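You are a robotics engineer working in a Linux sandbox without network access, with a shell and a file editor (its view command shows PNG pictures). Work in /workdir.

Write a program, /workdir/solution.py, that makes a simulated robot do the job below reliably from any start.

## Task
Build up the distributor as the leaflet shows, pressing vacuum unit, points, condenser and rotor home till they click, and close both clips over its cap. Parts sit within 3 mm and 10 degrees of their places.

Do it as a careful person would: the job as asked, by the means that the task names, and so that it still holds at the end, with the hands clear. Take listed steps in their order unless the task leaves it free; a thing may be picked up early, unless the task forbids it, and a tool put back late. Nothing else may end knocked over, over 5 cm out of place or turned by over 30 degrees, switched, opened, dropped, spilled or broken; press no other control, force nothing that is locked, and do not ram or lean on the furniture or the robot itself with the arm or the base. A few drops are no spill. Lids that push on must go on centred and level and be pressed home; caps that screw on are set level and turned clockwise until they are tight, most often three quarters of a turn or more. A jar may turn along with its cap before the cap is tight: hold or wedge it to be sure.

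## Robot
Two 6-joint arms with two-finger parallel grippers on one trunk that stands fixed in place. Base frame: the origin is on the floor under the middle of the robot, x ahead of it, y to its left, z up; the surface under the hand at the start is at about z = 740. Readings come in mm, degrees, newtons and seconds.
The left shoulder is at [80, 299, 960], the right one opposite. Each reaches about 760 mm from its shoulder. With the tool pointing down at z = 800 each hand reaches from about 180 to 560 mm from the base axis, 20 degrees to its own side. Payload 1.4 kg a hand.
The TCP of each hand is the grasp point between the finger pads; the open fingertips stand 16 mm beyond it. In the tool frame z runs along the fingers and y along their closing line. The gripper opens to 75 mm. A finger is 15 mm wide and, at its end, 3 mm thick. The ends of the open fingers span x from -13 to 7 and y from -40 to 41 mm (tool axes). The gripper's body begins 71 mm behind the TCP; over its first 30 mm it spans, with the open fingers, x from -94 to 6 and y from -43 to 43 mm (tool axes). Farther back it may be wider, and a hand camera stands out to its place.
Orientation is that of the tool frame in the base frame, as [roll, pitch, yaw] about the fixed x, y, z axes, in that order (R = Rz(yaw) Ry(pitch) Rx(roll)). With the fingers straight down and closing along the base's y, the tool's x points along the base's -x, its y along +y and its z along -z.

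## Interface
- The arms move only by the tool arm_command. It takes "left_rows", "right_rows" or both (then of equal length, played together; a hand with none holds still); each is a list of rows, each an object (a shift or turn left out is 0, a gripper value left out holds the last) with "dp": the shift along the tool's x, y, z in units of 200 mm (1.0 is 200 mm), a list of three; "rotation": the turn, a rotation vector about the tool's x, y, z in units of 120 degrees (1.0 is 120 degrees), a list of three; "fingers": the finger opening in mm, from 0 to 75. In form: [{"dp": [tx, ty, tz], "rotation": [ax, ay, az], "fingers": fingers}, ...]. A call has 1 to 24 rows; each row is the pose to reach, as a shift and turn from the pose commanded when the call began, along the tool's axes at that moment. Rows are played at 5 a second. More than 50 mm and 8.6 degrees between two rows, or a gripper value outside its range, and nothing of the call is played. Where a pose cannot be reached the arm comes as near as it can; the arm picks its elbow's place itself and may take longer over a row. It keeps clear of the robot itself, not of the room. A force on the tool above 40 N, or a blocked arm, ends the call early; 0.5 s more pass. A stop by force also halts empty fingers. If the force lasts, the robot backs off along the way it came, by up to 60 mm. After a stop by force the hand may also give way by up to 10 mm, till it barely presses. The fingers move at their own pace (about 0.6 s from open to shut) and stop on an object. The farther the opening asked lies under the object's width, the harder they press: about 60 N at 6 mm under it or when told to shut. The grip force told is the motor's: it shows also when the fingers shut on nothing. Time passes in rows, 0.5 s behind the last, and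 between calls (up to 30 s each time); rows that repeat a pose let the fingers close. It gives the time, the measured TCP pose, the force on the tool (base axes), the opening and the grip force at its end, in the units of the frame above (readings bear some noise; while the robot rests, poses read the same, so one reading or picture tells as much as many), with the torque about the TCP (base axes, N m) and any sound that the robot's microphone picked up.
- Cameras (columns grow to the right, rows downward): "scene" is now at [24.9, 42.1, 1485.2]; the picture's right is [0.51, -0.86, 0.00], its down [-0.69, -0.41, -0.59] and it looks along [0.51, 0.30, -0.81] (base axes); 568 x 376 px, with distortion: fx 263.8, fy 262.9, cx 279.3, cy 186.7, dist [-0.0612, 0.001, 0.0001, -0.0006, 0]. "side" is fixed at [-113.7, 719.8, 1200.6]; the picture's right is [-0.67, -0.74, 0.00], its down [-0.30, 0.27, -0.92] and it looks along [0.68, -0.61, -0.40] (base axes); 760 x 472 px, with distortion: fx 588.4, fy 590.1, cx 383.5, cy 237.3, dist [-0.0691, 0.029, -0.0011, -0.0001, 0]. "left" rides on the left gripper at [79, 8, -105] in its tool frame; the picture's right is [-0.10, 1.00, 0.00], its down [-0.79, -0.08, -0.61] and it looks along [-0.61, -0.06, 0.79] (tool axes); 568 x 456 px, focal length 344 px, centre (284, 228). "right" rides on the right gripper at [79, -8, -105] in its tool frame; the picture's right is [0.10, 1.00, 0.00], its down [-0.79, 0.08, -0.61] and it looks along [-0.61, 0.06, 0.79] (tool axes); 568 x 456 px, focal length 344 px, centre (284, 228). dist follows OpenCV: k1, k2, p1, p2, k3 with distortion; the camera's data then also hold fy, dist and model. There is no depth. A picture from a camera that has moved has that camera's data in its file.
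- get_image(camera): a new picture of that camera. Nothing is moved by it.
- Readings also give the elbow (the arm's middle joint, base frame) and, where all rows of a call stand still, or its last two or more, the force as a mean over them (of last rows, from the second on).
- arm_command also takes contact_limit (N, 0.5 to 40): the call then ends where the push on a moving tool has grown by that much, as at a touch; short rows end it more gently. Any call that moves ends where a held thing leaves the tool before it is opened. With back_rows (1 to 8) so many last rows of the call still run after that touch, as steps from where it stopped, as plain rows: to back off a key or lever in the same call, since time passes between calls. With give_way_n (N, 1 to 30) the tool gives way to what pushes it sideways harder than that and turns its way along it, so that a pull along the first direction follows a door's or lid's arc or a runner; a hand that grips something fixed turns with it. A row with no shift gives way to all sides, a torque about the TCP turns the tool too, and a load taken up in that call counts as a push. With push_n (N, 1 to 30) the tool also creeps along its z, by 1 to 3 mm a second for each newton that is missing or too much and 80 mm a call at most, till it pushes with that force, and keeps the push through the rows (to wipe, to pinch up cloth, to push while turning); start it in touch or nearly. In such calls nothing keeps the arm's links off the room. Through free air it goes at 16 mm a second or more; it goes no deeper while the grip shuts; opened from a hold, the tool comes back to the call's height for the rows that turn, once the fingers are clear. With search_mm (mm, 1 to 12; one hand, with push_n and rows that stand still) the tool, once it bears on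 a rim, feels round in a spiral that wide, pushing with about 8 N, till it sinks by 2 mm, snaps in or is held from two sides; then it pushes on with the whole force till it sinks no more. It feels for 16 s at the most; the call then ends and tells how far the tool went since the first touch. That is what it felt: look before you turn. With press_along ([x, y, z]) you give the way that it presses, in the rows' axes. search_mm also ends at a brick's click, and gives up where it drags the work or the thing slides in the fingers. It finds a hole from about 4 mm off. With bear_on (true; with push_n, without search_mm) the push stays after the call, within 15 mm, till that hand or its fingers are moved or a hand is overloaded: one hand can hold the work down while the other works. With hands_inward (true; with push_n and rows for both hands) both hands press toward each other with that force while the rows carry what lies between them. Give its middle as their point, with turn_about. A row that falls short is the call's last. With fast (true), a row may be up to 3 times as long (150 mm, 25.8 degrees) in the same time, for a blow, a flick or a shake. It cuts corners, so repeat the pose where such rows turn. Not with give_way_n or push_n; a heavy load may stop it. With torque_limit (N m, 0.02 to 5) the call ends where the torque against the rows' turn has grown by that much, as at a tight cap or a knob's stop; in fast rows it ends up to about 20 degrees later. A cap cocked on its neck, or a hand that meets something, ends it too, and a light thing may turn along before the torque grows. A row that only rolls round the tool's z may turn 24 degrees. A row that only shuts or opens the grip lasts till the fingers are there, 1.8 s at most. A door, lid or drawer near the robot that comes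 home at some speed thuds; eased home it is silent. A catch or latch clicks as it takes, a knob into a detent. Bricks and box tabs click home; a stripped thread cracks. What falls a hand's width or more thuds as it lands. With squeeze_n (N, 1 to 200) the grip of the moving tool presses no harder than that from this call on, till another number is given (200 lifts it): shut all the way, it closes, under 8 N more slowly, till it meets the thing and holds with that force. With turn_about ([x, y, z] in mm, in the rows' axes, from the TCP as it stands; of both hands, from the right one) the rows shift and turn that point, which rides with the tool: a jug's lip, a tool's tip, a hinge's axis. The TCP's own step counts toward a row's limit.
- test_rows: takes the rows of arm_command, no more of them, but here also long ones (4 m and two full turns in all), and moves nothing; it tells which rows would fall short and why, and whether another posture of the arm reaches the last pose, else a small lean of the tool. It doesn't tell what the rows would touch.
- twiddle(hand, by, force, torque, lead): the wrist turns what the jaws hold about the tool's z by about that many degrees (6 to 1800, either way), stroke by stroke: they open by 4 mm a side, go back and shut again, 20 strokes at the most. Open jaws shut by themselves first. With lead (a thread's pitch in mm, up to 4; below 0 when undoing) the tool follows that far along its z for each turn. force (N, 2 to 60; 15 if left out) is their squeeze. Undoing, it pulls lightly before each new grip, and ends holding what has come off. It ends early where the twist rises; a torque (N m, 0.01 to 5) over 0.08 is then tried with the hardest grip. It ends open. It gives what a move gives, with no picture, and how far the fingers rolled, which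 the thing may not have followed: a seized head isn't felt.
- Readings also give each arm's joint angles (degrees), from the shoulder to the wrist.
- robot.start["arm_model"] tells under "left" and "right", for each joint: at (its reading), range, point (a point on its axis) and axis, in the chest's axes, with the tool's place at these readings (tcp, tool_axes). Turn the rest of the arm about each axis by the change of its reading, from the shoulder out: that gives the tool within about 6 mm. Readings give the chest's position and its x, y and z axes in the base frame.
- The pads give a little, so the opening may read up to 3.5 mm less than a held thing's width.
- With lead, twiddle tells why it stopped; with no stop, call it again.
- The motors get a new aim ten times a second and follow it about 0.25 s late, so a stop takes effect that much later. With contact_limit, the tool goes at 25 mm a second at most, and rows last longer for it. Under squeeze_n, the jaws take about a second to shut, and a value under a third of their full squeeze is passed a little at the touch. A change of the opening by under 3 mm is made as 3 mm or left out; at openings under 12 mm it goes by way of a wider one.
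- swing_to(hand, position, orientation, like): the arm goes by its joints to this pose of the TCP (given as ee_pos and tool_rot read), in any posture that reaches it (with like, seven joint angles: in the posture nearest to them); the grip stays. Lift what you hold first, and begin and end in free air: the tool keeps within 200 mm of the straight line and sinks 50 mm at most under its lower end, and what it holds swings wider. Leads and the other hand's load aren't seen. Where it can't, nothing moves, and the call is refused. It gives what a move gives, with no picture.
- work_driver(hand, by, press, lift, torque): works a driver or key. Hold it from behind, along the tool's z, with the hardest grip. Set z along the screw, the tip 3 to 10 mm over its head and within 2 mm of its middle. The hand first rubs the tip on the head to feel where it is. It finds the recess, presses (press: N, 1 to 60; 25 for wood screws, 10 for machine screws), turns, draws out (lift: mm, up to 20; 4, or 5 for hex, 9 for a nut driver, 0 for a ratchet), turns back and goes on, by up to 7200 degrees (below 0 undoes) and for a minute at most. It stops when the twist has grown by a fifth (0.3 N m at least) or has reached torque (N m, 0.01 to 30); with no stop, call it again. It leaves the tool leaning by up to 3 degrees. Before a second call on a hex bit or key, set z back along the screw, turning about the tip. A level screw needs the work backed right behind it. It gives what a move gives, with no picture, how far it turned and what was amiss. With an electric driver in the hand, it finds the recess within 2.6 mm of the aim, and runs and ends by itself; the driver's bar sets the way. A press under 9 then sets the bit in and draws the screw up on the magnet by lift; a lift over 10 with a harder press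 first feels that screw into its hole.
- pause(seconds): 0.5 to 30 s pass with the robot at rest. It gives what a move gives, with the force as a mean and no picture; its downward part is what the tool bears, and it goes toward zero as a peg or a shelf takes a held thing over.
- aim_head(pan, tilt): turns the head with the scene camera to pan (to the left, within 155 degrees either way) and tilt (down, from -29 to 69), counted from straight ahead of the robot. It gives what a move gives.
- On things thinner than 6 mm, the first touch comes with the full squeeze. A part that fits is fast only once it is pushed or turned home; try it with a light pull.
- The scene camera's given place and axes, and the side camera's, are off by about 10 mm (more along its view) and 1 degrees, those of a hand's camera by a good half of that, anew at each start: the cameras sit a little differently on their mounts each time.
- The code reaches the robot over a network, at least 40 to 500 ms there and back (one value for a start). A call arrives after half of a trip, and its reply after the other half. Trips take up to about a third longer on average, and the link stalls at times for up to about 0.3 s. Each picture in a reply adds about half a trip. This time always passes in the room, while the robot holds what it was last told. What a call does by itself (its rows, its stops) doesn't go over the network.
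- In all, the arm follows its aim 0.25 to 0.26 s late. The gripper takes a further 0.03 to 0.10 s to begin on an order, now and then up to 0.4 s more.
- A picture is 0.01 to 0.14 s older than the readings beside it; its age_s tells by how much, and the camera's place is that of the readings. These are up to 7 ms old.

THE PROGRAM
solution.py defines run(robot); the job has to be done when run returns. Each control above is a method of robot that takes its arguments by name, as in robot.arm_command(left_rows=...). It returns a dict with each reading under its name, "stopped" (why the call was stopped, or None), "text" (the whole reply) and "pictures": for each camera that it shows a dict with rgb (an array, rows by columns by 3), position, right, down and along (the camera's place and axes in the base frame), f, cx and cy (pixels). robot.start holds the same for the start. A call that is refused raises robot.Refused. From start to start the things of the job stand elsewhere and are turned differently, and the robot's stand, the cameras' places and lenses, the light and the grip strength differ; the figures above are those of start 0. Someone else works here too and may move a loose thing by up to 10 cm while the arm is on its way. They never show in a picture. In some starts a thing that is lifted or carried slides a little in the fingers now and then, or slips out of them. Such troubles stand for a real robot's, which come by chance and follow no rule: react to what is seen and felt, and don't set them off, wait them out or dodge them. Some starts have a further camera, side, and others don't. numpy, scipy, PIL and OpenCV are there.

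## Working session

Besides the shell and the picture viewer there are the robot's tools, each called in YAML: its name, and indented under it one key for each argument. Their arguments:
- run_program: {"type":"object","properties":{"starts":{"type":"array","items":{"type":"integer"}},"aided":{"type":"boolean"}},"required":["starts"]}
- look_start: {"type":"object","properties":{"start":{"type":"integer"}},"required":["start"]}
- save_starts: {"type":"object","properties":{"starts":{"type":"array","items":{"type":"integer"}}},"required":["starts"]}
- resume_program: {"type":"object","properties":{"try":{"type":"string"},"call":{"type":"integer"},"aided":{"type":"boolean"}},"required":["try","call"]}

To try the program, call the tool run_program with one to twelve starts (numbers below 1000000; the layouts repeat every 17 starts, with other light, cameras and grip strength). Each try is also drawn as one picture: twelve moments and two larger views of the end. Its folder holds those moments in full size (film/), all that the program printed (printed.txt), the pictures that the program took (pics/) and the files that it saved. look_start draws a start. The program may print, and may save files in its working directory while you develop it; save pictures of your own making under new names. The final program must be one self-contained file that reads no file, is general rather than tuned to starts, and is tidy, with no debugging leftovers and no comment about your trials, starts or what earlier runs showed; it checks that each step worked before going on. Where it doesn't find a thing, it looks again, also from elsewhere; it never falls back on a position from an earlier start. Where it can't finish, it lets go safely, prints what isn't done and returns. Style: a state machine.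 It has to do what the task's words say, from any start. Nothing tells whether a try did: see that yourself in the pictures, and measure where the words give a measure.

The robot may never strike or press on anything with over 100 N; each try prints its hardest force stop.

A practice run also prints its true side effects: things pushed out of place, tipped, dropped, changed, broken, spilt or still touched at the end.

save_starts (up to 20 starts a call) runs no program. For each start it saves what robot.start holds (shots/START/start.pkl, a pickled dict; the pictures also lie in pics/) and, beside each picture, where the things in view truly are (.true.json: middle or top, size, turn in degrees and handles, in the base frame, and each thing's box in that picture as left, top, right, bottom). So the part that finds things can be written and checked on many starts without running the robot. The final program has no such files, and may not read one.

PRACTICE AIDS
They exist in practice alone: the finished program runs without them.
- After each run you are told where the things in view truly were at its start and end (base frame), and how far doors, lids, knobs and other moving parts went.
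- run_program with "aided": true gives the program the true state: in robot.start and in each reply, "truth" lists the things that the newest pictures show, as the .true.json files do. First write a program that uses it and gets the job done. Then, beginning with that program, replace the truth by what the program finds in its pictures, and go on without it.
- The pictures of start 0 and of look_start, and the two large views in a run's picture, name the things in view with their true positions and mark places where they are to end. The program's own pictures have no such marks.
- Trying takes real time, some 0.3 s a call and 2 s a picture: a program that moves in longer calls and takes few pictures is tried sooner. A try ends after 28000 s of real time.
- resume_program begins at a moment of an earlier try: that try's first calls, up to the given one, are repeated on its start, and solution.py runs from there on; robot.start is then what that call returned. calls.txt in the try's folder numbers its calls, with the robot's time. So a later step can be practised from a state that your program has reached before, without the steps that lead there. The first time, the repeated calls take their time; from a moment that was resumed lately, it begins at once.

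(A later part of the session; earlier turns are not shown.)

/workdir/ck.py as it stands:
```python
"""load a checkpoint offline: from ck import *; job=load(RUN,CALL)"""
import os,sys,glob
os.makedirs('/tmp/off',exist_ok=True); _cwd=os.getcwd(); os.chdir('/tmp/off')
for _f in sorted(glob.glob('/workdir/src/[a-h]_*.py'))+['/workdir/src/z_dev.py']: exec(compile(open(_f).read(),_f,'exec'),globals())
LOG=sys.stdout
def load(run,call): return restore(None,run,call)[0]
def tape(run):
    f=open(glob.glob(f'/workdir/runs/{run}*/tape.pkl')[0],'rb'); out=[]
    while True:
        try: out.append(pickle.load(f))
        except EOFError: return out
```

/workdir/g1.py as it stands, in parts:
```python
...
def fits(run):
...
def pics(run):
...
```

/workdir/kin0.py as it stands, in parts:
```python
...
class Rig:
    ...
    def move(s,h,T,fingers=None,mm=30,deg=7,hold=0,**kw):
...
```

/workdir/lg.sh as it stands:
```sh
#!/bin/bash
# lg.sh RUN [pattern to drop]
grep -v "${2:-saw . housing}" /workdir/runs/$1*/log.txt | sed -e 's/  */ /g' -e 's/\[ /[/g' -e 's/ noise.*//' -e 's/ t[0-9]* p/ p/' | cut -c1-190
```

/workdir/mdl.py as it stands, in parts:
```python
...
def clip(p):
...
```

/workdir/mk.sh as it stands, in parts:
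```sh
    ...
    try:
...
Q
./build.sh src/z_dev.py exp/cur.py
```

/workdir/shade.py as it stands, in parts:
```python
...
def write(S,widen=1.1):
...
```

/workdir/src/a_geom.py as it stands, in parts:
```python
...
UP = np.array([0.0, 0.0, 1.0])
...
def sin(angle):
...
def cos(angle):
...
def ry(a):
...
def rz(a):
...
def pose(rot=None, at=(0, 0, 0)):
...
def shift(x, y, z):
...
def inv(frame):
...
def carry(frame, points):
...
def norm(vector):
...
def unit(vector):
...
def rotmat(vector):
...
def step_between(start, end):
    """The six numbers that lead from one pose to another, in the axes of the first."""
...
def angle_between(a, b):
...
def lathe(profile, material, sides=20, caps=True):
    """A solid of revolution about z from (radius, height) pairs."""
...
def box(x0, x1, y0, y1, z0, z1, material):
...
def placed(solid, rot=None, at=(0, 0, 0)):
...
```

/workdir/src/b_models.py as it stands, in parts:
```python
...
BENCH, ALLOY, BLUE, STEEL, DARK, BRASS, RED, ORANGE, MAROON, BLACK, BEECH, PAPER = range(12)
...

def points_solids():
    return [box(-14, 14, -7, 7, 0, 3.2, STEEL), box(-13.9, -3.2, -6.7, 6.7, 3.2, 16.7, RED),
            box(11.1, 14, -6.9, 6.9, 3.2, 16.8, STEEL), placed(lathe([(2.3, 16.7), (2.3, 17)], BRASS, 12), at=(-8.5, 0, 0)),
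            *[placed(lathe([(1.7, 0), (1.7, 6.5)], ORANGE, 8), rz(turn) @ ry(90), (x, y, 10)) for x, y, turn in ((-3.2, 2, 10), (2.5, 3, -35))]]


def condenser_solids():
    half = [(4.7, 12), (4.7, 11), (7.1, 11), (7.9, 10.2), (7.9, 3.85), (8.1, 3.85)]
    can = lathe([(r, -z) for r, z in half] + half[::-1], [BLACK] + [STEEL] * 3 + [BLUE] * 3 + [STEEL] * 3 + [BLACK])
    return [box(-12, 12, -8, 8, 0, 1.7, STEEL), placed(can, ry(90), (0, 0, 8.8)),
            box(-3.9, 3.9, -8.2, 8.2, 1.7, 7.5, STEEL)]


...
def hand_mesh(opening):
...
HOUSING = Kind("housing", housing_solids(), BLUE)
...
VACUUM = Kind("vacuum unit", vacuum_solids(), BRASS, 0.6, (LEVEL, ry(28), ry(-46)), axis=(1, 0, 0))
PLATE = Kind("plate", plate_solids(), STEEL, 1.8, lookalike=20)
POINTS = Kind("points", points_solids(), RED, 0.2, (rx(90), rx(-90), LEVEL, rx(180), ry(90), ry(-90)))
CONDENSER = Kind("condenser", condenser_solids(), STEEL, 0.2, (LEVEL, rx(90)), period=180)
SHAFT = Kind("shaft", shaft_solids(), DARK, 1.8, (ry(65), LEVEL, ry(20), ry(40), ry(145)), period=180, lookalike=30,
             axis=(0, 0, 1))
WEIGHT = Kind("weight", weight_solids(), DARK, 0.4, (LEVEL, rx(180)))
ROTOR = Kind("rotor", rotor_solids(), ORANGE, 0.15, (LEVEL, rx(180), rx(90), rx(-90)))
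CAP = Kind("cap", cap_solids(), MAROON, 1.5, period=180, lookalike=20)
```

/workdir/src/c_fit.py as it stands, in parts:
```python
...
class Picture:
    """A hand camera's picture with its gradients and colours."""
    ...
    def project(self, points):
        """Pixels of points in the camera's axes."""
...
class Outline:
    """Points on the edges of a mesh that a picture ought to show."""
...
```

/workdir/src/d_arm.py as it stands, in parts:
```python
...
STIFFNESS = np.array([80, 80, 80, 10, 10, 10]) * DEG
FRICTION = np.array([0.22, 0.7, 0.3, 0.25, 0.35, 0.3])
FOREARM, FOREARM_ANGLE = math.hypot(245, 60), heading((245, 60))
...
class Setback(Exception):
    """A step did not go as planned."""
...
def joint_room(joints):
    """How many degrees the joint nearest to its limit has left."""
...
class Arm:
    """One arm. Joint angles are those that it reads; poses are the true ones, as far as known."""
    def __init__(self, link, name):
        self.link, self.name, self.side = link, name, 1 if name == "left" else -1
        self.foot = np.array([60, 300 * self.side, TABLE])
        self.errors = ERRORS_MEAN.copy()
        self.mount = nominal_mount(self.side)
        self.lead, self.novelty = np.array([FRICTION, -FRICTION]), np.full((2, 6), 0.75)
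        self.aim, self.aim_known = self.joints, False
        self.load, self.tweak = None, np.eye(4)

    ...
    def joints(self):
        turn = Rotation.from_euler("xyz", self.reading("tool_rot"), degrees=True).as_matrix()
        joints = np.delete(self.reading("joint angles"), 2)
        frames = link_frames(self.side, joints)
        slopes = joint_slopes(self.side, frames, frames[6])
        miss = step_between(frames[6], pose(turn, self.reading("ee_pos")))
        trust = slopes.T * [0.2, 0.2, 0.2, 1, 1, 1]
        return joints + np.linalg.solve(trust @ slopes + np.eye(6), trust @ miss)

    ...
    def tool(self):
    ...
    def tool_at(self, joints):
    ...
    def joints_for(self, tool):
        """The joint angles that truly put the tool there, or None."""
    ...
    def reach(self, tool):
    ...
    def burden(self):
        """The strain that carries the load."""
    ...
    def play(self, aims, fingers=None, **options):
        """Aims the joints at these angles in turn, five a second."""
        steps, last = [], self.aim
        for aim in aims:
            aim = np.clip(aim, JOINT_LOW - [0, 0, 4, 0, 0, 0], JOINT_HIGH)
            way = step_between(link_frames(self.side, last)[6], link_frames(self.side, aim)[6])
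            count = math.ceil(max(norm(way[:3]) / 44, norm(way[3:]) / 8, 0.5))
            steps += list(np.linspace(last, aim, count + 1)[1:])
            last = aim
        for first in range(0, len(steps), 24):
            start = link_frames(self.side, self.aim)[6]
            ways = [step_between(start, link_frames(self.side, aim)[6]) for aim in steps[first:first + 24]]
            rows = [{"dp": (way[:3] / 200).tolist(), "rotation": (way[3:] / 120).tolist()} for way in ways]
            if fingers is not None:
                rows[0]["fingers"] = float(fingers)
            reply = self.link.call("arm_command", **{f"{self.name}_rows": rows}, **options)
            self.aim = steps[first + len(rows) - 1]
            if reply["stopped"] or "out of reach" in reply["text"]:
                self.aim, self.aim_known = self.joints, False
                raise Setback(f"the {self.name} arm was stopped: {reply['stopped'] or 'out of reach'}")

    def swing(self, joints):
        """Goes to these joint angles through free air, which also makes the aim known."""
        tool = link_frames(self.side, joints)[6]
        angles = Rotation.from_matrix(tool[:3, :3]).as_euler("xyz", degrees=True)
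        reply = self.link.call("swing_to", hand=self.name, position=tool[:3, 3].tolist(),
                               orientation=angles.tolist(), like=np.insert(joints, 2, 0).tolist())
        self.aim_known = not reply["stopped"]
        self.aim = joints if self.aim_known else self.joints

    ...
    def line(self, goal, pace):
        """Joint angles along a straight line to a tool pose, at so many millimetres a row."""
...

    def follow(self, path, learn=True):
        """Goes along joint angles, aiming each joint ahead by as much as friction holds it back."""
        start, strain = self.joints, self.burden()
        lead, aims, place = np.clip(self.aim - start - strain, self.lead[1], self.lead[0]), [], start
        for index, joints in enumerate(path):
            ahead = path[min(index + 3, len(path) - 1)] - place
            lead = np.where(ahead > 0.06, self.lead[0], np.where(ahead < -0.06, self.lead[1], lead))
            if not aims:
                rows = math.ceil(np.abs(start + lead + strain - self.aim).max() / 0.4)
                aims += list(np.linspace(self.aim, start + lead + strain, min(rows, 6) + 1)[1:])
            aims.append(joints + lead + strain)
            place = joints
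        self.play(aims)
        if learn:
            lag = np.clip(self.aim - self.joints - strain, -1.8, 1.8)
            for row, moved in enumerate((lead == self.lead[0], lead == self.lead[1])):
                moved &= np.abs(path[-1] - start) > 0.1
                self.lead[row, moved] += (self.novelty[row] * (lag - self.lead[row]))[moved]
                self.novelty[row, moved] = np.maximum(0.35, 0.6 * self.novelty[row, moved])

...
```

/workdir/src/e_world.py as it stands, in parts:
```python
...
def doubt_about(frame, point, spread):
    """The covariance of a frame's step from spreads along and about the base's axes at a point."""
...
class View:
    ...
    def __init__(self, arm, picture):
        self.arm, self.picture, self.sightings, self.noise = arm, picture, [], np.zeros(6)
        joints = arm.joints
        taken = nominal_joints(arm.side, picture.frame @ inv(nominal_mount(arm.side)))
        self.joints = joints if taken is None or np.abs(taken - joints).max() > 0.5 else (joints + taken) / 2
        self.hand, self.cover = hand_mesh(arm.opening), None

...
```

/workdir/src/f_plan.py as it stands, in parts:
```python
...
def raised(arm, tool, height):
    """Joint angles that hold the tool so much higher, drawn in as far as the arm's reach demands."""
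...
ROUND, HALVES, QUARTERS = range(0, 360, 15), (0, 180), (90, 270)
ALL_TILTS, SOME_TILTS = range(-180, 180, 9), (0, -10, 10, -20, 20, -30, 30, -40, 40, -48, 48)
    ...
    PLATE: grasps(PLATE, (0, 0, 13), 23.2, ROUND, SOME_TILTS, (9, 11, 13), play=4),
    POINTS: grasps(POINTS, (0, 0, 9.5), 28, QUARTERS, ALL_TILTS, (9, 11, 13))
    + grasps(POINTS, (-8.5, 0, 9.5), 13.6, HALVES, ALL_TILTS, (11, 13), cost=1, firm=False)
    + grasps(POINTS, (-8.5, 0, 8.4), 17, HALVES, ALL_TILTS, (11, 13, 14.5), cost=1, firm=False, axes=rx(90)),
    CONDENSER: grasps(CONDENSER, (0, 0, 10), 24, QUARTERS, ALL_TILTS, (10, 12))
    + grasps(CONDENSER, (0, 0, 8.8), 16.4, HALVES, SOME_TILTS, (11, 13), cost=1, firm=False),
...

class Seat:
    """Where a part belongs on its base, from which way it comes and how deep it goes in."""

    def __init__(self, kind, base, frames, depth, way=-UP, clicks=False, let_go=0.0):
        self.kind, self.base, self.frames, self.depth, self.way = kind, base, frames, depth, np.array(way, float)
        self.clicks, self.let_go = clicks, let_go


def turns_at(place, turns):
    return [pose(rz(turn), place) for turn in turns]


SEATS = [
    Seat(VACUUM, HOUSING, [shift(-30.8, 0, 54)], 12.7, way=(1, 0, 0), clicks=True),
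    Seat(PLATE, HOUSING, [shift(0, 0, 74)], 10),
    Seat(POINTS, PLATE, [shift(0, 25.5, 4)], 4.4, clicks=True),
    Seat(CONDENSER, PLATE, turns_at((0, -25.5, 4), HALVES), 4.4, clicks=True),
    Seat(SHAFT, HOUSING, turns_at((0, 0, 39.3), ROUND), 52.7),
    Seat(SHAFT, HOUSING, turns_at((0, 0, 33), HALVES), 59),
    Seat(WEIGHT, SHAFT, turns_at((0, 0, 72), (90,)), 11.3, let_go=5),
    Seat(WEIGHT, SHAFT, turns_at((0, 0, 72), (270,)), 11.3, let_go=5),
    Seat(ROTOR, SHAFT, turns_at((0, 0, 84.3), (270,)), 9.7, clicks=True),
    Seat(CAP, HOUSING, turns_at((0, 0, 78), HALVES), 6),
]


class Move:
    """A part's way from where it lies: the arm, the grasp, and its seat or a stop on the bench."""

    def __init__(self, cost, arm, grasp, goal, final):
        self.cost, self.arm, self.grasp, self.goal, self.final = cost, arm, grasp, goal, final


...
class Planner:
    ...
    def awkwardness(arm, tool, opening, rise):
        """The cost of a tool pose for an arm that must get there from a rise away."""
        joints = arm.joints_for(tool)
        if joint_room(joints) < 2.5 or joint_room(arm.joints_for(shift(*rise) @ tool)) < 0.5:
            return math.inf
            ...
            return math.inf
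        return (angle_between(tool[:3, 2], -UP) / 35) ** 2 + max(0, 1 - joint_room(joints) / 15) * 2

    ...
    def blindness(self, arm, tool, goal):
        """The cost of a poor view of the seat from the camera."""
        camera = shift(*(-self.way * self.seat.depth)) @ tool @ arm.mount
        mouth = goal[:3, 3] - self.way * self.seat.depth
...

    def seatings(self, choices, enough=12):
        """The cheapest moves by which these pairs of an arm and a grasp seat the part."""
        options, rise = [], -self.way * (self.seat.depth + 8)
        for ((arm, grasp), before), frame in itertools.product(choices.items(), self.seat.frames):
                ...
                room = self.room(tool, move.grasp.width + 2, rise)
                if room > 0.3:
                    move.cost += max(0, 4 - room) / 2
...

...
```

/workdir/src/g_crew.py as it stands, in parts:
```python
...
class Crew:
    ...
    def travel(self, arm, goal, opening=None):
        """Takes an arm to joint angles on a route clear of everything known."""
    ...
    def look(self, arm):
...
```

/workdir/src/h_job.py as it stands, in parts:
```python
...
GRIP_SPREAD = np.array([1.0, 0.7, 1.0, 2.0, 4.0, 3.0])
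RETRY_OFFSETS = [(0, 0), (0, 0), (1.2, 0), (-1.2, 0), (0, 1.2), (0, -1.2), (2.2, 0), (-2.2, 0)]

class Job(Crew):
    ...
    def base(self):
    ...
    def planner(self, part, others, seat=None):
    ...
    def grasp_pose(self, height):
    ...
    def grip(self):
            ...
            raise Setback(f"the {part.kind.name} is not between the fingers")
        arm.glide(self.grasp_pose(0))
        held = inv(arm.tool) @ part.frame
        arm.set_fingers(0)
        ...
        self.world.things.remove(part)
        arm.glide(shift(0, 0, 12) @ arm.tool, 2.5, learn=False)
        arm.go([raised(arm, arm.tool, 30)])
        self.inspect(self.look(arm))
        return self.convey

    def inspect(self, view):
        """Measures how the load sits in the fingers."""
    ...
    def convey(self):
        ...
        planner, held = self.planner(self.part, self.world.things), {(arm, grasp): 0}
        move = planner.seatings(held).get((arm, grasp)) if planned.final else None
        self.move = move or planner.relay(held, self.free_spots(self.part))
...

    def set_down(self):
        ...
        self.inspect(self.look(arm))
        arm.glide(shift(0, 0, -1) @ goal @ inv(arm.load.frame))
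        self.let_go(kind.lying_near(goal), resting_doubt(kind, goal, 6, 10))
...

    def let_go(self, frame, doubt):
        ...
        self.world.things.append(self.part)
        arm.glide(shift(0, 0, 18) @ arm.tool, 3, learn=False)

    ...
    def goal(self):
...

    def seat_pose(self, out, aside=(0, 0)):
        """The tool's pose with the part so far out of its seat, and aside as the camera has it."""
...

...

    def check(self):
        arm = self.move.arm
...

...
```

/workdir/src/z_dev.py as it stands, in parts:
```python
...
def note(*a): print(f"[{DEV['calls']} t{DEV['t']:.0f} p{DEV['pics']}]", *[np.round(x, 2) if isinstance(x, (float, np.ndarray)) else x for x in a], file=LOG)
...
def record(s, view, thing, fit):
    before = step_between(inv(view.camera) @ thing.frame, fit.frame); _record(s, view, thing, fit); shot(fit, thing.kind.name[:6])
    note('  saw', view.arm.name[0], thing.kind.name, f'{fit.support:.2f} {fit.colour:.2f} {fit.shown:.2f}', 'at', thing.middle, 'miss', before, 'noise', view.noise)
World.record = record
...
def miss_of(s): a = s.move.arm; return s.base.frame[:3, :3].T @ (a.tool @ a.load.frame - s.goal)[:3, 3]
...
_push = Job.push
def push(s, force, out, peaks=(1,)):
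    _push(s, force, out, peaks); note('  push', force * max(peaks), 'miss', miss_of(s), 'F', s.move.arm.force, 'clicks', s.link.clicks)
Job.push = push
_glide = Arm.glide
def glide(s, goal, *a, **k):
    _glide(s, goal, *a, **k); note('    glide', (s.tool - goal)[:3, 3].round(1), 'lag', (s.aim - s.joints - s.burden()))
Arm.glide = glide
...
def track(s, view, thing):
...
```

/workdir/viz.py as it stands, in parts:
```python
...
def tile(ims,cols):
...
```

View /workdir/v/a.png

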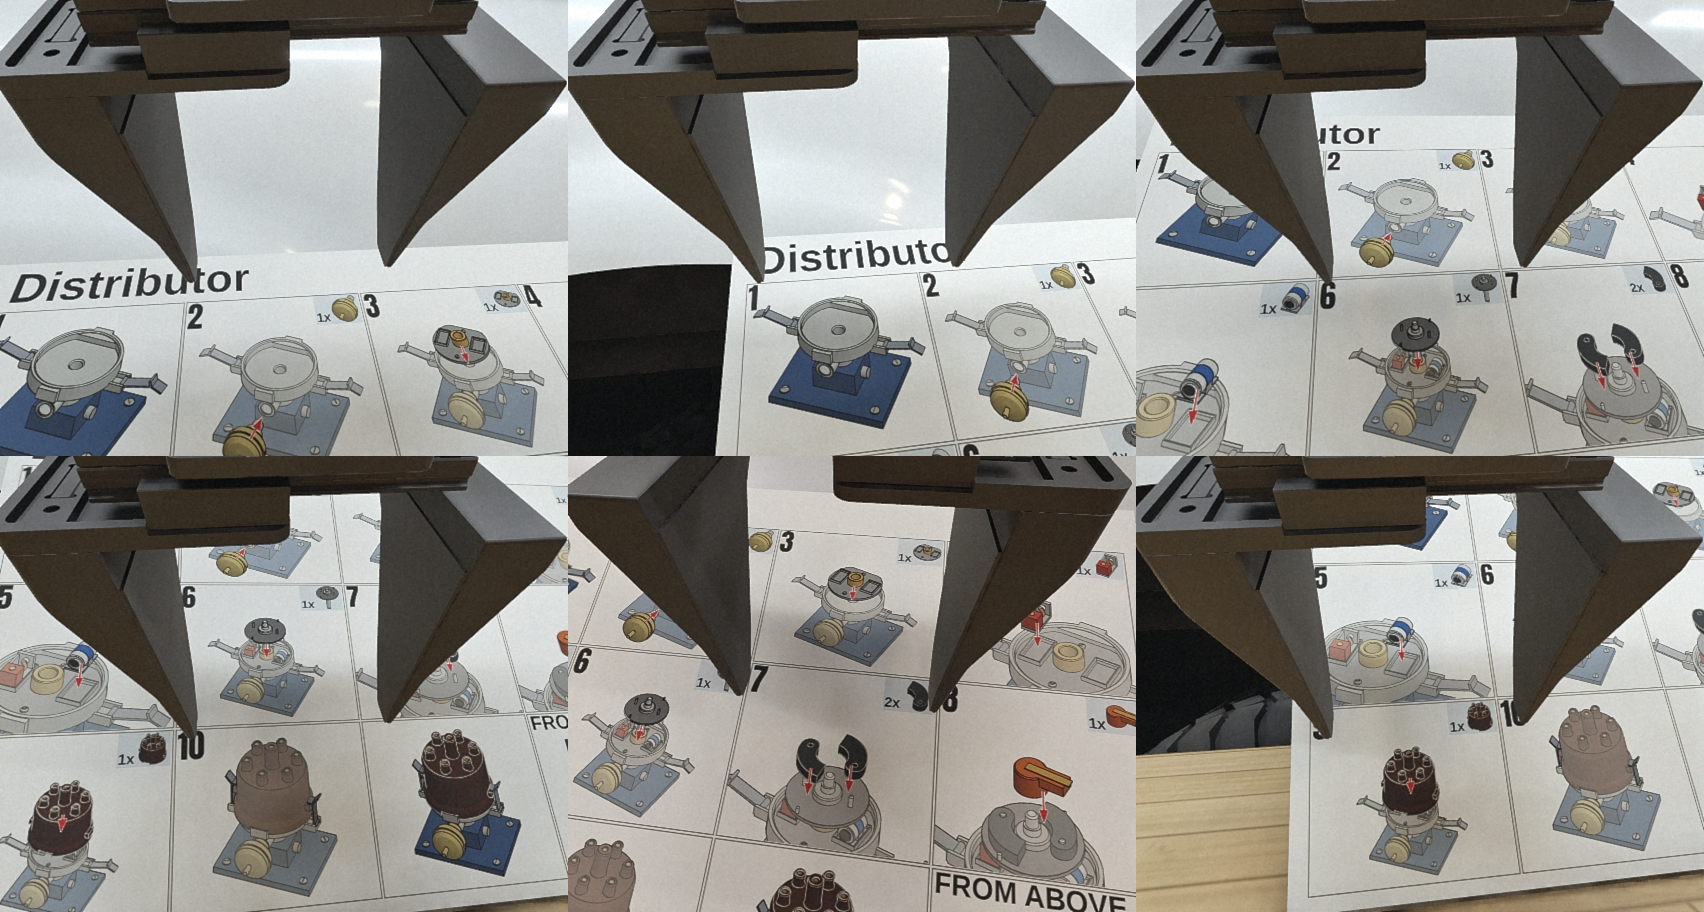

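```bash
cd /workdir && python3 - <<'E'
import re
def sub(f,a,b,c=1):
    s=open(f).read(); assert a in s,(f,a); open(f,'w').write(s.replace(a,b,c))
f='src/d_arm.py'
sub(f,"FRICTION = np.array([0.22, 0.7, 0.3, 0.25, 0.35, 0.3])","FRICTION = np.array([0.32, 0.7, 0.32, 0.27, 0.35, 0.3])\nBACKLASH = 0.1")
sub(f,'''        self.lead, self.novelty = np.array([FRICTION, -FRICTION]), np.full((2, 6), 0.75)
        self.aim, self.aim_known''','''        self.lead, self.drift, self.slack = np.array([FRICTION, -FRICTION]), np.zeros(6), np.zeros(6)
        self.aim, self.aim_known''')
sub(f,"return joints + np.linalg.solve(trust @ slopes + np.eye(6), trust @ miss)","return joints + np.linalg.solve(trust @ slopes + np.eye(6), trust @ miss) + self.slack")
sub(f,'''        steps, last = [], self.aim
        for aim in aims:''','''        steps, last, self.drift = [], self.aim, np.zeros(6)
        for aim in aims:''')
sub(f,'''            last = aim
        for first''','''            last = aim
        self.take_up_slack(steps)
        for first''')
sub(f,'''    def swing(self, joints):''','''    def take_up_slack(self, aims):
        """Follows the backlash of the first joint, the one that no weight holds to one side."""
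        link, drag = self.joints[0], FRICTION[0] - BACKLASH
        motor = link - self.slack[0]
        for aim in aims:
            motor = np.clip(motor, aim[0] - drag, aim[0] + drag)
            link = np.clip(link, motor - BACKLASH, motor + BACKLASH)
        self.slack[0] = link - motor

    def swing(self, joints):''')
sub(f,'''        angles = Rotation.from_matrix(tool[:3, :3]).as_euler("xyz", degrees=True)
''','''        angles = Rotation.from_matrix(tool[:3, :3]).as_euler("xyz", degrees=True)
        self.take_up_slack([joints])
''')
s=open(f).read(); i=s.index("    def follow(")
s=s[:i]+'''    def follow(self, path, load=0, free=True):
        """Goes along joint angles, aiming each joint ahead by as much as friction holds it back."""
        start, strain = self.joints, self.burden() + load
        lag = self.aim - start - self.burden()
        leads = np.where(self.drift == [[1], [-1]], lag, self.lead)
        lead, ways, place, aims = np.clip(lag, leads[1], leads[0]), np.zeros(6), start, []
        for index, joints in enumerate(path):
            ahead = path[min(index + 3, len(path) - 1)] - place
            ways = np.where(np.abs(ahead) > 0.06, np.sign(ahead), ways)
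            lead = np.select([ways > 0, ways < 0], leads, lead)
            if not aims:
                rows = math.ceil(np.abs(start + lead + strain - self.aim).max() / 0.4)
                aims += list(np.linspace(self.aim, start + lead + strain, min(rows, 6) + 1)[1:])
            aims.append(joints + lead + strain)
            place = joints
        self.play(aims)
        if free:
            lag = self.aim - self.joints - strain
            self.drift = ways * (ways * (self.joints - start) > 0.1) * (np.abs(lag) < FRICTION + 1)
            self.lead += 0.2 * (self.drift == [[1], [-1]]) * (lag - self.lead)

    def bear(self, joints, forces, point):
        """Eases the aim over to press with one force after the other, at these joint angles."""
        aims = [self.aim]
        for force in forces:
            strain = self.strain(force, point)
            aim = joints + strain + np.clip(2 * strain, self.lead[1], self.lead[0]) + self.burden()
            aims += list(np.linspace(aims[-1], aim, min(math.ceil(np.abs(aim - aims[-1]).max() / 0.8), 6) + 2)[1:])
        self.play(aims[1:])

    def go(self, corners):
        """Goes briskly from one set of joint angles to the next, and slows down toward the last."""
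        path, self.drift = [self.joints], np.zeros(6)
        for corner in corners:
            way = step_between(self.tool_at(path[-1]), self.tool_at(corner))
            count = math.ceil(max(norm(way[:3]) / 28, norm(way[3:]) / 6.5, np.abs(corner - path[-1]).max() / 6) - 0.02)
            path += list(np.linspace(path[-1], corner, count + 1)[1:])
        if len(path) > 1:
            self.follow(path[1:-1] + [path[-2] + share * (path[-1] - path[-2]) for share in (0.6, 0.85, 1)], free=False)

    def glide(self, goal, pace=1.5, free=True):
        self.follow(self.line(goal, pace), free=free)

    def settle(self, goal, tolerance):
        """Glides to a pose, and again while the readings show the fingertips too far from it."""
        for _ in range(4):
            self.glide(goal)
            if norm(carry(self.tool - goal, (0, 0, 10))) < tolerance:
                break
'''
open(f,'w').write(s)
sub('src/e_world.py',"self.joints = joints if taken is None or np.abs(taken - joints).max() > 0.5 else (joints + taken) / 2","self.joints = joints if taken is None or np.abs(taken - joints).max() > 0.5 else (joints + taken + arm.slack) / 2")
f='src/b_models.py'
s=open(f).read(); i=s.index("def points_solids"); j=s.index("def condenser_solids")
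s=s[:i]+'''def points_solids():
    def rod(radius, length, turn, at, material):
        return placed(lathe([(radius, 0), (radius, length)], material, 10), rz(turn) @ ry(90), at)

    return [box(-14, 14, -7, 7, 0, 3.2, STEEL), box(-13.9, -3.2, -6.7, 6.7, 3.2, 16.7, RED),
            box(11.1, 14, -6.9, 6.9, 3.2, 16.8, STEEL), box(-3.2, 11.1, 4, 6.9, 3.2, 15, STEEL),
            placed(lathe([(2.3, 16.7), (2.3, 17)], BRASS, 12), at=(-8.5, 0, 0)), rod(1.8, 4, 0, (7.1, 0, 13), STEEL),
            rod(1.4, 7, -5, (-3.2, -3, 13), ORANGE), rod(1.4, 5, 40, (3.3, -3.5, 13), ORANGE)]


'''+s[j:]
open(f,'w').write(s)
f='src/f_plan.py'
sub(f,"QUARTERS, ALL_TILTS, (9, 11, 13))","QUARTERS, ALL_TILTS, (12.5, 14))")
sub(f,"QUARTERS, ALL_TILTS, (10, 12))","QUARTERS, ALL_TILTS, (12, 13))")
s=open(f).read(); i=s.index("class Seat:"); j=s.index("class Move:")
s=s[:i]+'''class Seat:
    """Where a part belongs on its base and from which way it comes.

    Three distances from there tell where it meets the mouth, where it is surely inside, and
    where it is let go. A part that is turned in stands in its bore already."""

    def __init__(self, kind, base, frames, mouth, inside, let_go=0.0, way=-UP, clicks=False, turned_in=False):
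        self.kind, self.base, self.frames, self.way = kind, base, frames, np.array(way, float)
        self.mouth, self.inside, self.let_go, self.clicks, self.turned_in = mouth, inside, let_go, clicks, turned_in


def turns_at(place, turns):
    return [pose(rz(turn), place) for turn in turns]


SEATS = [
    Seat(VACUUM, HOUSING, [shift(-30.8, 0, 54)], 12.7, 8.5, way=(1, 0, 0), clicks=True),
    Seat(PLATE, HOUSING, [shift(0, 0, 74)], 10, 4),
    Seat(POINTS, PLATE, [shift(0, 25.5, 4)], 4.4, 2.9, clicks=True),
    Seat(CONDENSER, PLATE, turns_at((0, -25.5, 4), HALVES), 4.4, 2.9, clicks=True),
    Seat(SHAFT, HOUSING, turns_at((0, 0, 39.3), ROUND), 52.7, 43),
    Seat(SHAFT, HOUSING, turns_at((0, 0, 33), HALVES), 6.3, 3, turned_in=True),
    Seat(WEIGHT, SHAFT, turns_at((0, 0, 72), (90,)), 11.3, 8, let_go=5),
    Seat(WEIGHT, SHAFT, turns_at((0, 0, 72), (270,)), 11.3, 8, let_go=5),
    Seat(ROTOR, SHAFT, turns_at((0, 0, 84.3), (270,)), 9.7, 5, clicks=True),
    Seat(CAP, HOUSING, turns_at((0, 0, 78), HALVES), 6, 3),
]


'''+s[j:]
s=s.replace("self.seat.depth + 8","self.seat.mouth + 12").replace("self.seat.depth","self.seat.mouth")
s=s.replace("def seatings(self, choices, enough=12):","def seatings(self, choices, enough=12, least_room=0.3):").replace("if room > 0.3:","if room > least_room:")
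s=s.replace("""        return (angle_between(tool[:3, 2], -UP) / 35) ** 2 + max(0, 1 - joint_room(joints) / 15) * 2""","""        return ((angle_between(tool[:3, 2], -UP) / 35) ** 2 + max(0, 1 - joint_room(joints) / 15) * 2
                + max(0, 60 - joints[2]) / 25)""")
open(f,'w').write(s)

f='src/h_job.py'
sub(f,"RETRY_OFFSETS = [(0, 0), (0, 0), (1.2, 0), (-1.2, 0), (0, 1.2), (0, -1.2), (2.2, 0), (-2.2, 0)]","ASIDES = [0.55 * math.sqrt(max(k - 1, 0)) * np.array([cos(137 * k), sin(137 * k)]) for k in range(14)]")
sub(f,'''        arm.glide(self.grasp_pose(0))
''','''        arm.glide(self.grasp_pose(5), 2.5)
        arm.settle(self.grasp_pose(0), 0.9)
''')
sub(f,'''        arm.glide(shift(0, 0, 12) @ arm.tool, 2.5, learn=False)
        arm.go([raised(arm, arm.tool, 30)])
        self.inspect''','''        if not self.seat.turned_in:
            arm.glide(shift(0, 0, 12) @ arm.tool, 2.5, free=False)
            arm.go([raised(arm, arm.tool, 30)])
        self.inspect''')
sub(f,"move = planner.seatings(held).get((arm, grasp)) if planned.final else None","move = planner.seatings(held, least_room=-0.8).get((arm, grasp)) if planned.final else None")
sub(f,"arm.glide(shift(0, 0, -1) @ goal @ inv(arm.load.frame))","arm.glide(shift(0, 0, 4) @ goal @ inv(arm.load.frame), 3)\n        arm.glide(shift(0, 0, -1) @ goal @ inv(arm.load.frame), free=False)")
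sub(f,"arm.tool, 3, learn=False)","arm.tool, 3, free=False)")
s=open(f).read(); i=s.index("    def seat_pose("); j=s.index("    def check(")
s=s[:i]+'''    def across(self, amounts):
        """A vector at right angles to the way in."""
        first = unit(np.cross(self.way, (0, 1, 0) if self.seat.way[2] else UP))
        return amounts[0] * first + amounts[1] * np.cross(self.way, first)

    def seat_pose(self, out, aside=(0, 0), twist=0):
        """The tool's pose with the part so far out of its seat, aside, and twisted about the way in."""
        part = self.goal @ pose(rotmat(self.seat.way * twist))
        return shift(*(self.across(aside) - self.way * out)) @ part @ inv(self.move.arm.load.frame)

    def offset(self, aside=(0, 0)):
        """How far the load is out of its seat, and how far off the line that leads there."""
        arm = self.move.arm
        miss = ((arm.tool - self.seat_pose(0, aside)) @ arm.load.frame)[:3, 3]
        return -miss @ self.way, norm(np.cross(miss, self.way))

    def sight(self):
        """Measures the load and its base."""
        view = self.look(self.move.arm)
        self.inspect(view)
        if not any([self.world.track(view, thing) for thing in dict.fromkeys([self.housing, self.base])]):
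            raise Setback("the housing is not seen from the seat")

    def line_up(self):
        """Brings the part before the mouth of its seat."""
        arm, seat = self.move.arm, self.seat
        if not seat.turned_in:
            gap = next((gap for gap in (24, 20, 16)
                        if joint_room(arm.joints_for(self.seat_pose(seat.mouth + gap))) > 1), 12)
            self.travel(arm, arm.reach(self.seat_pose(seat.mouth + gap)))
            self.sight()
        arm.glide(self.seat_pose(seat.mouth + 8), 3)
        self.sight()
        return self.insert

    def push(self, out, forces):
        """Presses the load with forces along its way and across it, at a place so far out of its seat."""
        arm = self.move.arm
        forces = [along * self.way + self.across(aside) for along, *aside in forces]
        arm.bear(arm.reach(self.seat_pose(out)), forces, self.goal[:3, 3])

    def wiggle(self, out, force, aside=(0, 0)):
        """Presses the load lightly and twists it to and fro."""
        arm, twist = self.move.arm, 12 if self.seat.turned_in else 3
        path = [arm.reach(self.seat_pose(out, aside, twist * sin(angle))) for angle in range(0, 361, 24)]
        arm.follow(path, arm.strain(force * self.way, self.goal[:3, 3]), free=False)

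    def creep_up(self, aside):
        """Comes close to the mouth in short steps that correct the load's place across the way."""
        arm, mouth = self.move.arm, self.seat.mouth
        for gap in (4.5, 2.5, 2, 1.5, 1.5):
            arm.glide(self.seat_pose(mouth + gap, aside), 1)
            out, off = self.offset(aside)
            if gap < 3 and off < 0.5 or out < mouth + 0.5 and off < 1:
                break

    def insert(self):
        """Slides the part in, and tries again, more and more aside, while it stays on the rim."""
        arm, seat = self.move.arm, self.seat
        for aside in ASIDES:
            self.creep_up(aside)
            arm.glide(self.seat_pose(seat.inside - 2, aside), 0.9, free=False)
            self.wiggle(seat.inside - 2, 2 * (not seat.let_go), aside)
            self.sight()
            if self.offset()[0] < seat.inside:
                return self.press
            self.push(self.offset()[0], [(0, 0, 0)])
            arm.glide(self.seat_pose(seat.mouth + 8), 2.5)
        raise Setback(f"the {seat.kind.name} does not go in")

    def press(self):
        """Presses the part home, harder and harder till it clicks, and lets go of it."""
        arm, seat, clicks = self.move.arm, self.seat, self.link.clicks
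        arm.glide(self.seat_pose(seat.let_go), 2, free=False)
        if not seat.let_go:
            self.wiggle(0, 4)
        for force in (10, 14, 18, 22, 26) if seat.clicks else ():
            if self.link.clicks == clicks:
                self.push(0, [(force, 0, 0)] * 3 + [(4, 0, 0)])
        self.push(self.offset()[0] + 0.5, [(0, 0, 0)])
        self.sight()
        self.let_go(self.goal, doubt_about(self.goal, self.goal[:3, 3], [1, 1, 2, 2, 2, 5]))
        return self.check

'''+s[j:]
open(f,'w').write(s)
f='src/z_dev.py'
sub(f,'''def push(s, force, out, peaks=(1,)):
    _push(s, force, out, peaks); note('  push', force * max(peaks), 'miss',''','''def push(s, out, forces):
    _push(s, out, forces); note('  push', forces[0][0], 'miss',''')
sub(f,"_glide = Arm.glide","""_wiggle = Job.wiggle
def wiggle(s, *a):
    b = miss_of(s); _wiggle(s, *a); note('  wiggle', b.round(1), '->', miss_of(s).round(1), 'F', s.move.arm.force)
Job.wiggle = wiggle
_glide = Arm.glide""")
sub(f,"'lag', (s.aim - s.joints - s.burden()))","'lag', (s.aim - s.joints - s.burden()).round(1))")
sub(f,"'noise', view.noise)","'noise', view.noise, view.arm.slack[0])")
E
./mk.sh 10 021 132
```

```text
(no output)
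```

resume_program:
  try: "021_start4"
  call: 132
  aided: true

```text
start 4: the program ran to its end; ended at 561 s after 113 calls; force stops 0; side effects: distributor shaft is still touched; picture: runs/027_start4/film.png
truly, at the start (base frame, mm): breaker plate middle [256.0, 61.0, 749.0], turned 56.0 degrees; distributor shaft middle [355.0, -79.0, 762.0], turned 32.0 degrees; advance weight middle [384.0, -300.0, 744.0], turned 70.0 degrees; advance weight middle [406.0, -226.0, 744.0], turned -147.0 degrees; distributor cap middle [649.0, -316.0, 790.0], turned 119.0 degrees; vacuum unit middle [395.0, 190.0, 763.0], turned -72.0 degrees; breaker points middle [419.0, 285.0, 747.0], turned 0.0 degrees; condenser middle [521.0, 125.0, 748.0], turned 48.0 degrees; rotor middle [343.0, 54.0, 749.0], turned -88.0 degrees; right spring clip middle [463.0, -56.0, 812.0], turned to 75.0 degrees (shut 0.0, open 75.0); left spring clip middle [463.0, 107.0, 812.0], turned to 75.0 degrees (shut 0.0, open 75.0); distributor leaflet middle [682.0, 48.0, 873.0], turned -85.0 degrees
truly, at the end (base frame, mm): breaker plate middle [459.0, 25.0, 823.0], turned -87.0 degrees; distributor shaft middle [454.0, 23.0, 899.0], turned 147.0 degrees; advance weight middle [384.0, -300.0, 744.0], turned 70.0 degrees; advance weight middle [406.0, -226.0, 744.0], turned -147.0 degrees; distributor cap middle [649.0, -316.0, 790.0], turned 119.0 degrees; vacuum unit middle [401.0, 25.0, 794.0], turned -90.0 degrees; breaker points middle [461.0, 52.0, 828.0], turned -88.0 degrees; condenser middle [464.0, 0.0, 826.0], turned 93.0 degrees; rotor middle [343.0, 54.0, 749.0], turned -88.0 degrees; right spring clip middle [463.0, -56.0, 812.0], turned to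 75.0 degrees (shut 0.0, open 75.0); left spring clip middle [463.0, 107.0, 812.0], turned to 75.0 degrees (shut 0.0, open 75.0); distributor leaflet middle [682.0, 48.0, 873.0], turned -85.0 degrees; jerky middle [358.0, 580.0, 750.0], turned 0.0 degrees; smoked cheese middle [513.0, 580.0, 751.0], turned 0.0 degrees; green gift box left front ear middle [310.0, 754.0, 741.0], turned to -0.0 degrees (shut 90.0, open 0.0); green gift box inner wall middle [423.0, 694.0, 741.0], turned to -0.0 degrees (shut 90.0, open 0.0)
truly, parts that move: right spring clip turns from 0 (shut) to 75 (open) degrees: 75 at the start, 75 to 75 on the way, 75 at the end; left spring clip turns from 0 (shut) to 75 (open) degrees: 75 at the start, 75 to 75 on the way, 75 at the end; green gift box left front ear turns from 90 (shut) to 0 (open) degrees: -0 at the start, -0 to -0 on the way, -0 at the end; green gift box inner wall turns from 90 (shut) to 0 (open) degrees: -0 at the start, -0 to -0 on the way, -0 at the end; green gift box wall top turns from 90 (shut) to 0 (open) degrees: -0 at the start, -0 to -0 on the way, -0 at the end
ine 1936, in line_up
    self.sight()
    ~~~~~~~~~~^^
  File "solution.py", line 2054, in sight
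    _sight(s); a = s.move.arm
    ~~~~~~^^^
  File "solution.py", line 1927, in sight
    raise Setback("the housing is not seen from the seat")
<run_path>.Setback: the housing is not seen from the seat

step 4 calls 245 pics 68 cpu 16
```

```bash
cd /workdir; ./lg.sh 027 'saw . \|held\|glide' | cut -c1-160
```

```text
[132 p42] STATE choose 
[132 p42] STATE approach points left tilt 27/-39 w28 cost 3.8 final False from [420.64 286.67 747. ] to [395.43 292.99 743.01]
[136 p43] STATE grip 
[147 p45] STATE convey 
[147 p45] STATE set_down points left tilt 27/-39 w28 cost 3.3 final False from [418.68 289.07 746.95] to [395.43 292.99 743.02]
[153 p46] STATE choose 
[153 p46] STATE approach points left tilt 9/9 w28 cost 1.4 final True from [395.43 296.45 748.5 ] to [464.99 52.22 818.08]
[155 p47] STATE choose 
[155 p47] STATE approach points left tilt 9/9 w28 cost 1.4 final True from [400.52 290.44 748.52] to [464.99 52.22 818.09]
[157 p48] STATE grip 
[168 p50] STATE convey 
[168 p50] STATE line_up points left tilt 6/6 w28 cost 1.6 final True from [400.27 290. 748.51] to [464.99 52.22 818.09]
[170 p51] SIGHT miss [-0.06 -2.21 29.6 ] rot [0.7 0.2 0.5] F [3.2 -2.4 0.3] truth [([462.0, 49.0, 856.0], -89.0, 3)]
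[172 p52] SIGHT miss [-0.02 0.2 11.13] rot [-0.3 0.3 -0.4] F [1.9 -2.4 1.1] truth [([462.0, 51.0, 838.0], -89.0, 2)]
[172 p52] STATE insert 
[178 p52] wiggle [1.7 -1.3 4.4] -> [-1.1 -0.6 1.3] F [1.4 -0.9 1.3]
[179 p53] SIGHT miss [-0.05 -0.77 2.03] rot [-2.4 -0.5 1.4] F [1.4 -0.9 1.3] truth [([462.0, 51.0, 828.0], -88.0, 2)]
[179 p53] STATE press 
[181 p53] wiggle [0.2 -0.4 1.6] -> [0.1 -0.6 1.6] F [1.8 -0.7 4.2]
[182 p53] push 10 miss [0.47 0.01 1.34] F [4.1 -1.8 6.8] clicks 1
[183 p53] push 14 miss [0. -0.4 0.9] F [-3.8 2.3 4.8] clicks 1
[184 p53] push 18 miss [0.48 0.28 0.96] F [-1.2 1.2 6.8] clicks 1
[185 p53] push 22 miss [0.42 0.16 1.11] F [2.2 -1.5 7.6] clicks 1
[186 p53] push 26 miss [0.48 0.11 1.15] F [0.2 -0.3 6.5] clicks 1
[187 p53] push 0 miss [0.4 0.06 1.65] F [-1.8 0.8 1.8] clicks 1
[188 p54] SIGHT miss [0.09 0.17 1.63] rot [0.2 -0.2 0.2] F [-1.8 0.8 1.8] truth [([462.0, 51.0, 828.0], -89.0, 5)]
[190 p54] STATE check 
[192 p55] STATE choose 
[192 p55] STATE approach condenser left tilt 27/27 w24 cost 6.2 final True from [515.69 129.62 748.45] to [466.69 1.29 818.32]
[195 p56] STATE choose 
[195 p56] STATE approach condenser left tilt 18/18 w24 cost 6.7 final True from [523.57 126.74 748.46] to [466.71 1.31 818.33]
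[197 p57] STATE grip 
[208 p59] STATE convey 
[208 p59] STATE line_up condenser left tilt 18/18 w24 cost 0.5 final True from [523.77 126.48 748.51] to [466.71 1.32 818.33]
[211 p60] SIGHT miss [0.92 -1.04 31.92] rot [0.1 0.8 -0.2] F [1.8 -0.8 0.1] truth [([465.0, 0.0, 858.0], 92.0, 0)]
[213 p61] SIGHT miss [0.6 -1.92 14.95] rot [2.7 -0.2 1.4] F [0.3 -0.6 1. ] truth [([464.0, -1.0, 842.0], 93.0, 0)]
[213 p61] STATE insert 
[217 p61] wiggle [0.2 -1. 4. ] -> [-0. -1.4 1. ] F [-1.2 1.2 3. ]
[218 p62] SIGHT miss [-0.08 -0.05 1.6 ] rot [-0.6 0.1 -1. ] F [-1.2 1.2 3. ] truth [([464.0, 0.0, 828.0], 92.0, 2)]
[218 p62] STATE press 
[220 p62] wiggle [0.1 -0.3 2.4] -> [0.1 0. 1. ] F [-3.5 0.1 4.8]
[221 p62] TEXT None snap [] []
[221 p62] push 10 miss [-1.29 -1.21 0.32] F [3.2 -2.8 8.8] clicks 2
[222 p62] push 0 miss [-0.89 -1.63 0.88] F [-0.2 -0.1 0.6] clicks 2
[223 p63] SIGHT miss [-0.17 -0.4 0.61] rot [-1.8 -1.1 1.5] F [-0.2 -0.1 0.6] truth [([464.0, 0.0, 827.0], 93.0, 0)]
[225 p63] STATE check 
[227 p64] STATE choose 
[227 p64] STATE approach shaft right tilt -44/20 w11.6 cost 4.4 final True from [356.93 -77.39 762.09] to [465.63 26.48 779.3 ]
[232 p65] STATE grip 
[242 p67] STATE convey 
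[242 p67] STATE line_up shaft right tilt -45/20 w11.6 cost 2.8 final True from [356.98 -77.28 760.34] to [465.63 26.48 779.3 ]
[245 p68] Traceback (most recent call last):
 File "solution.py", line 2142, in run
 describe(job, state); checkpoint(job, state); was = state.__name__; state = state()
 ~~~~~^^
 File "solution.py", line 1936, in line_up
 self.sight()
 ~~~~~~~~~~^^
 File "solution.py", line 2054, in sight
 _sight(s); a = s.move.arm
 ~~~~~~^^^
 File "solution.py", line 1927, in sight
 raise Setback("the housing is not seen from the seat")
<run_path>.Setback: the housing is not seen from the seat
```

```bash
cd /workdir && python3 g1.py 027 points "[52,53,54,55]" 370 0 1.7; cp v/a.png v/b.png;  python3 g1.py 027 points "[52,53,54,55]" 370 1 1.7; python3 - <<'E'
from g1 import *
P=pics('027'); im=np.ascontiguousarray(P[68]['rgb'][::-1,::-1,::-1])
a=np.vstack([cv2.imread('v/b.png'),cv2.imread('v/a.png')]); im=cv2.resize(im,None,fx=1.3,fy=1.3)
cv2.imwrite('v/a.png',np.vstack([a,np.pad(im,((0,0),(0,a.shape[1]-im.shape[1]),(0,0)))]))
E
./lg.sh 027 'xx' | grep 'p68\]' | head -5
```

```text
[245 p68] held shaft 0.51 0.80 0.96 vs prior [0.16 0.21 -0.34 0.71 0.09 1.2 ] open 10.8
[245 p68] Traceback (most recent call last):
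```

View /workdir/v/a.png

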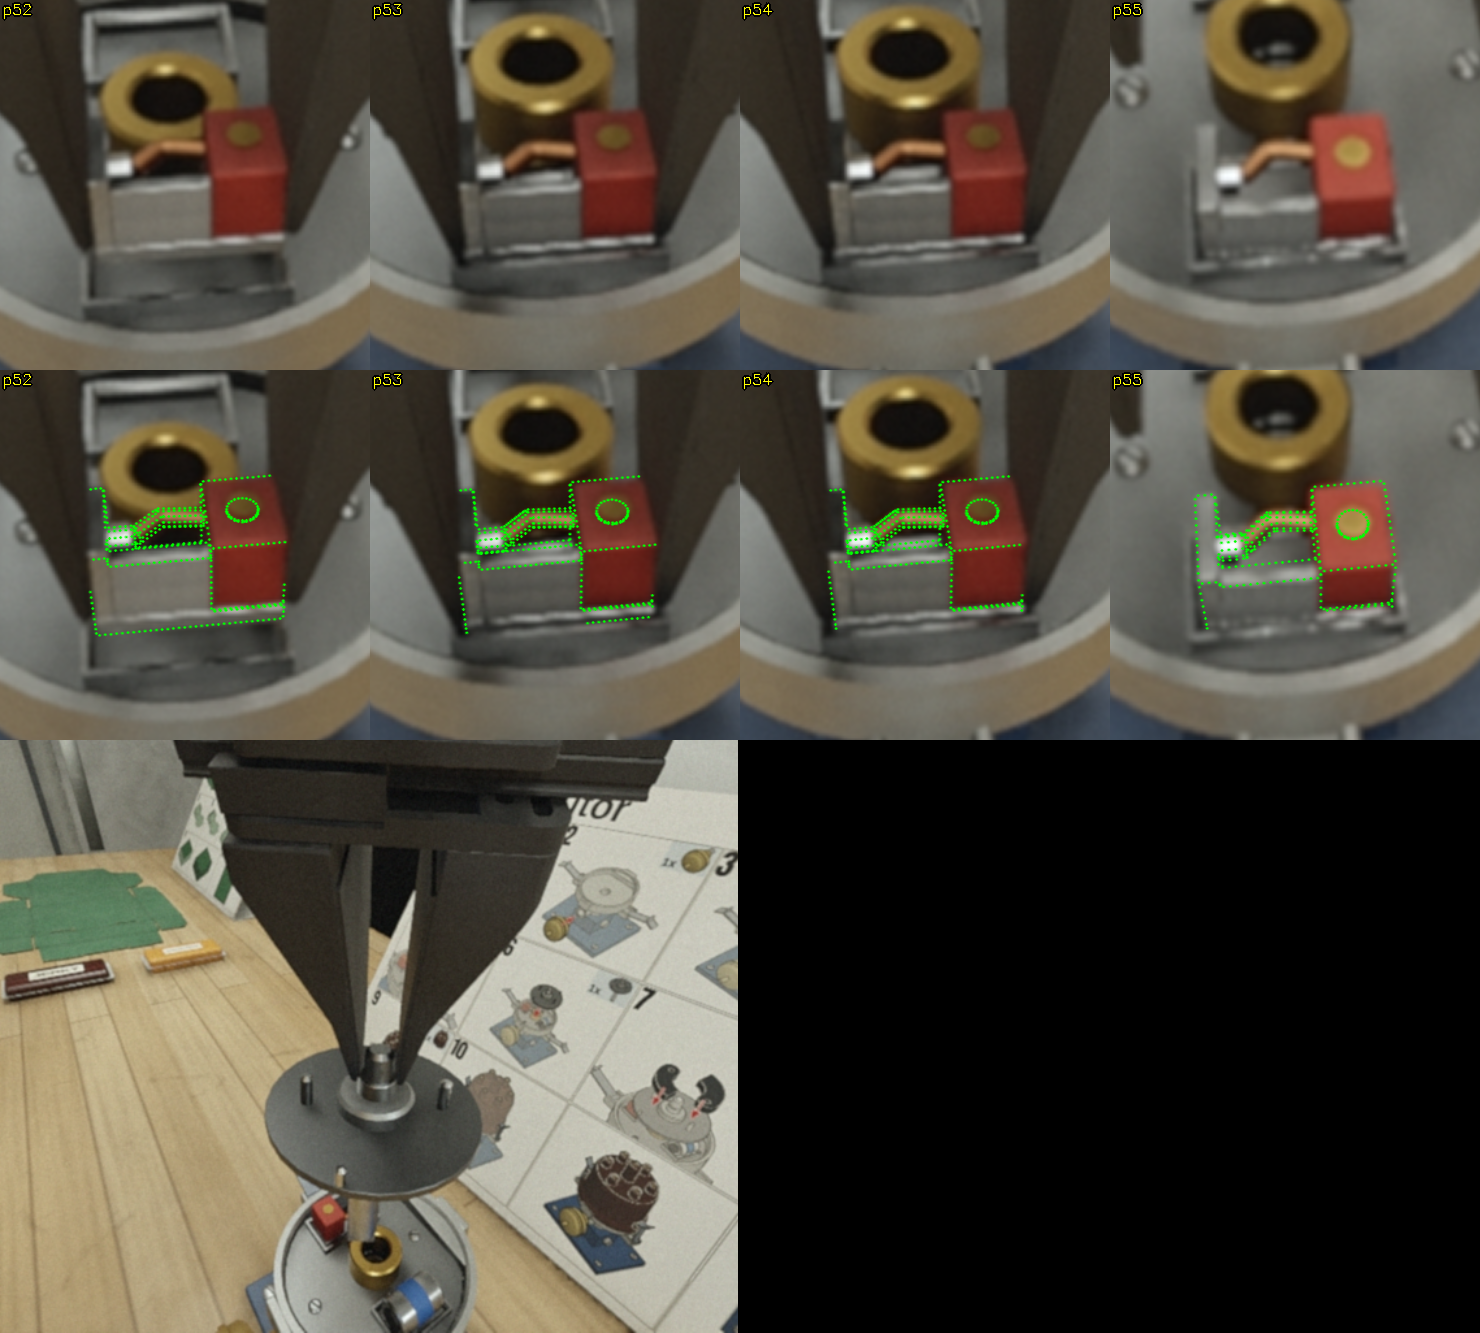

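```bash
cd /workdir && cat > t20.py <<'E'
from g1 import *
P=pics('027'); F=fits('027'); ims=[]
for no in (49,50,52,53,54):
    d=[d for d in F if d['pic']==no and d['kind']=='points'][-1]; hand,Hf=d['others'][0]
    T=inv(d['frame'])@Hf; print(no,hand,'tips in part',carry(T,[[7.8,-14,16],[-2.8,-14,16],[7.8,14,16],[-2.8,14,16]]).round(1).tolist())
    pic=Picture(P[no]); u=pic.project(carry(d['frame'],POINTS.mesh.points)); c=(u.min(0)+u.max(0))/2; z=5; size=500
    M=np.array([[-z,0,size/2+z*c[0]],[0,-z,size/2+z*c[1]]]); im=cv2.warpAffine(np.ascontiguousarray(pic.raw[:,:,::-1]),M,(size,size),flags=cv2.INTER_CUBIC)
    im=(255*(im/255)**.6).astype(np.uint8)
    for p in Outline(pic,hand_mesh(hand),Hf,[(POINTS.mesh,d['frame'])],2).pixels: cv2.circle(im,tuple(np.round((M@[*p,1])*8).astype(int)),6,(0,255,0),-1,cv2.LINE_AA,3)
    ims.append(im)
cv2.imwrite('v/a.png',tile(ims[1:4],3))
E
python3 t20.py
```

```text
49 39.9 tips in part [[-14.2, 5.2, 22.7], [-14.3, -5.3, 24.4], [13.8, 4.8, 22.8], [13.7, -5.7, 24.5]]
50 26.9 tips in part [[-13.9, 7.9, 5.6], [-14.0, -2.6, 6.8], [14.1, 7.7, 5.8], [14.0, -2.9, 7.0]]
52 26.9 tips in part [[-13.9, 7.7, 5.3], [-14.0, -2.8, 6.5], [14.1, 7.5, 5.7], [14.0, -3.0, 7.0]]
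53 26.9 tips in part [[-14.0, 8.0, 5.2], [-14.2, -2.5, 6.0], [14.0, 7.4, 5.3], [13.8, -3.1, 6.1]]
54 26.9 tips in part [[-14.0, 8.0, 5.3], [-14.2, -2.6, 6.1], [14.0, 7.4, 5.4], [13.8, -3.2, 6.3]]
```

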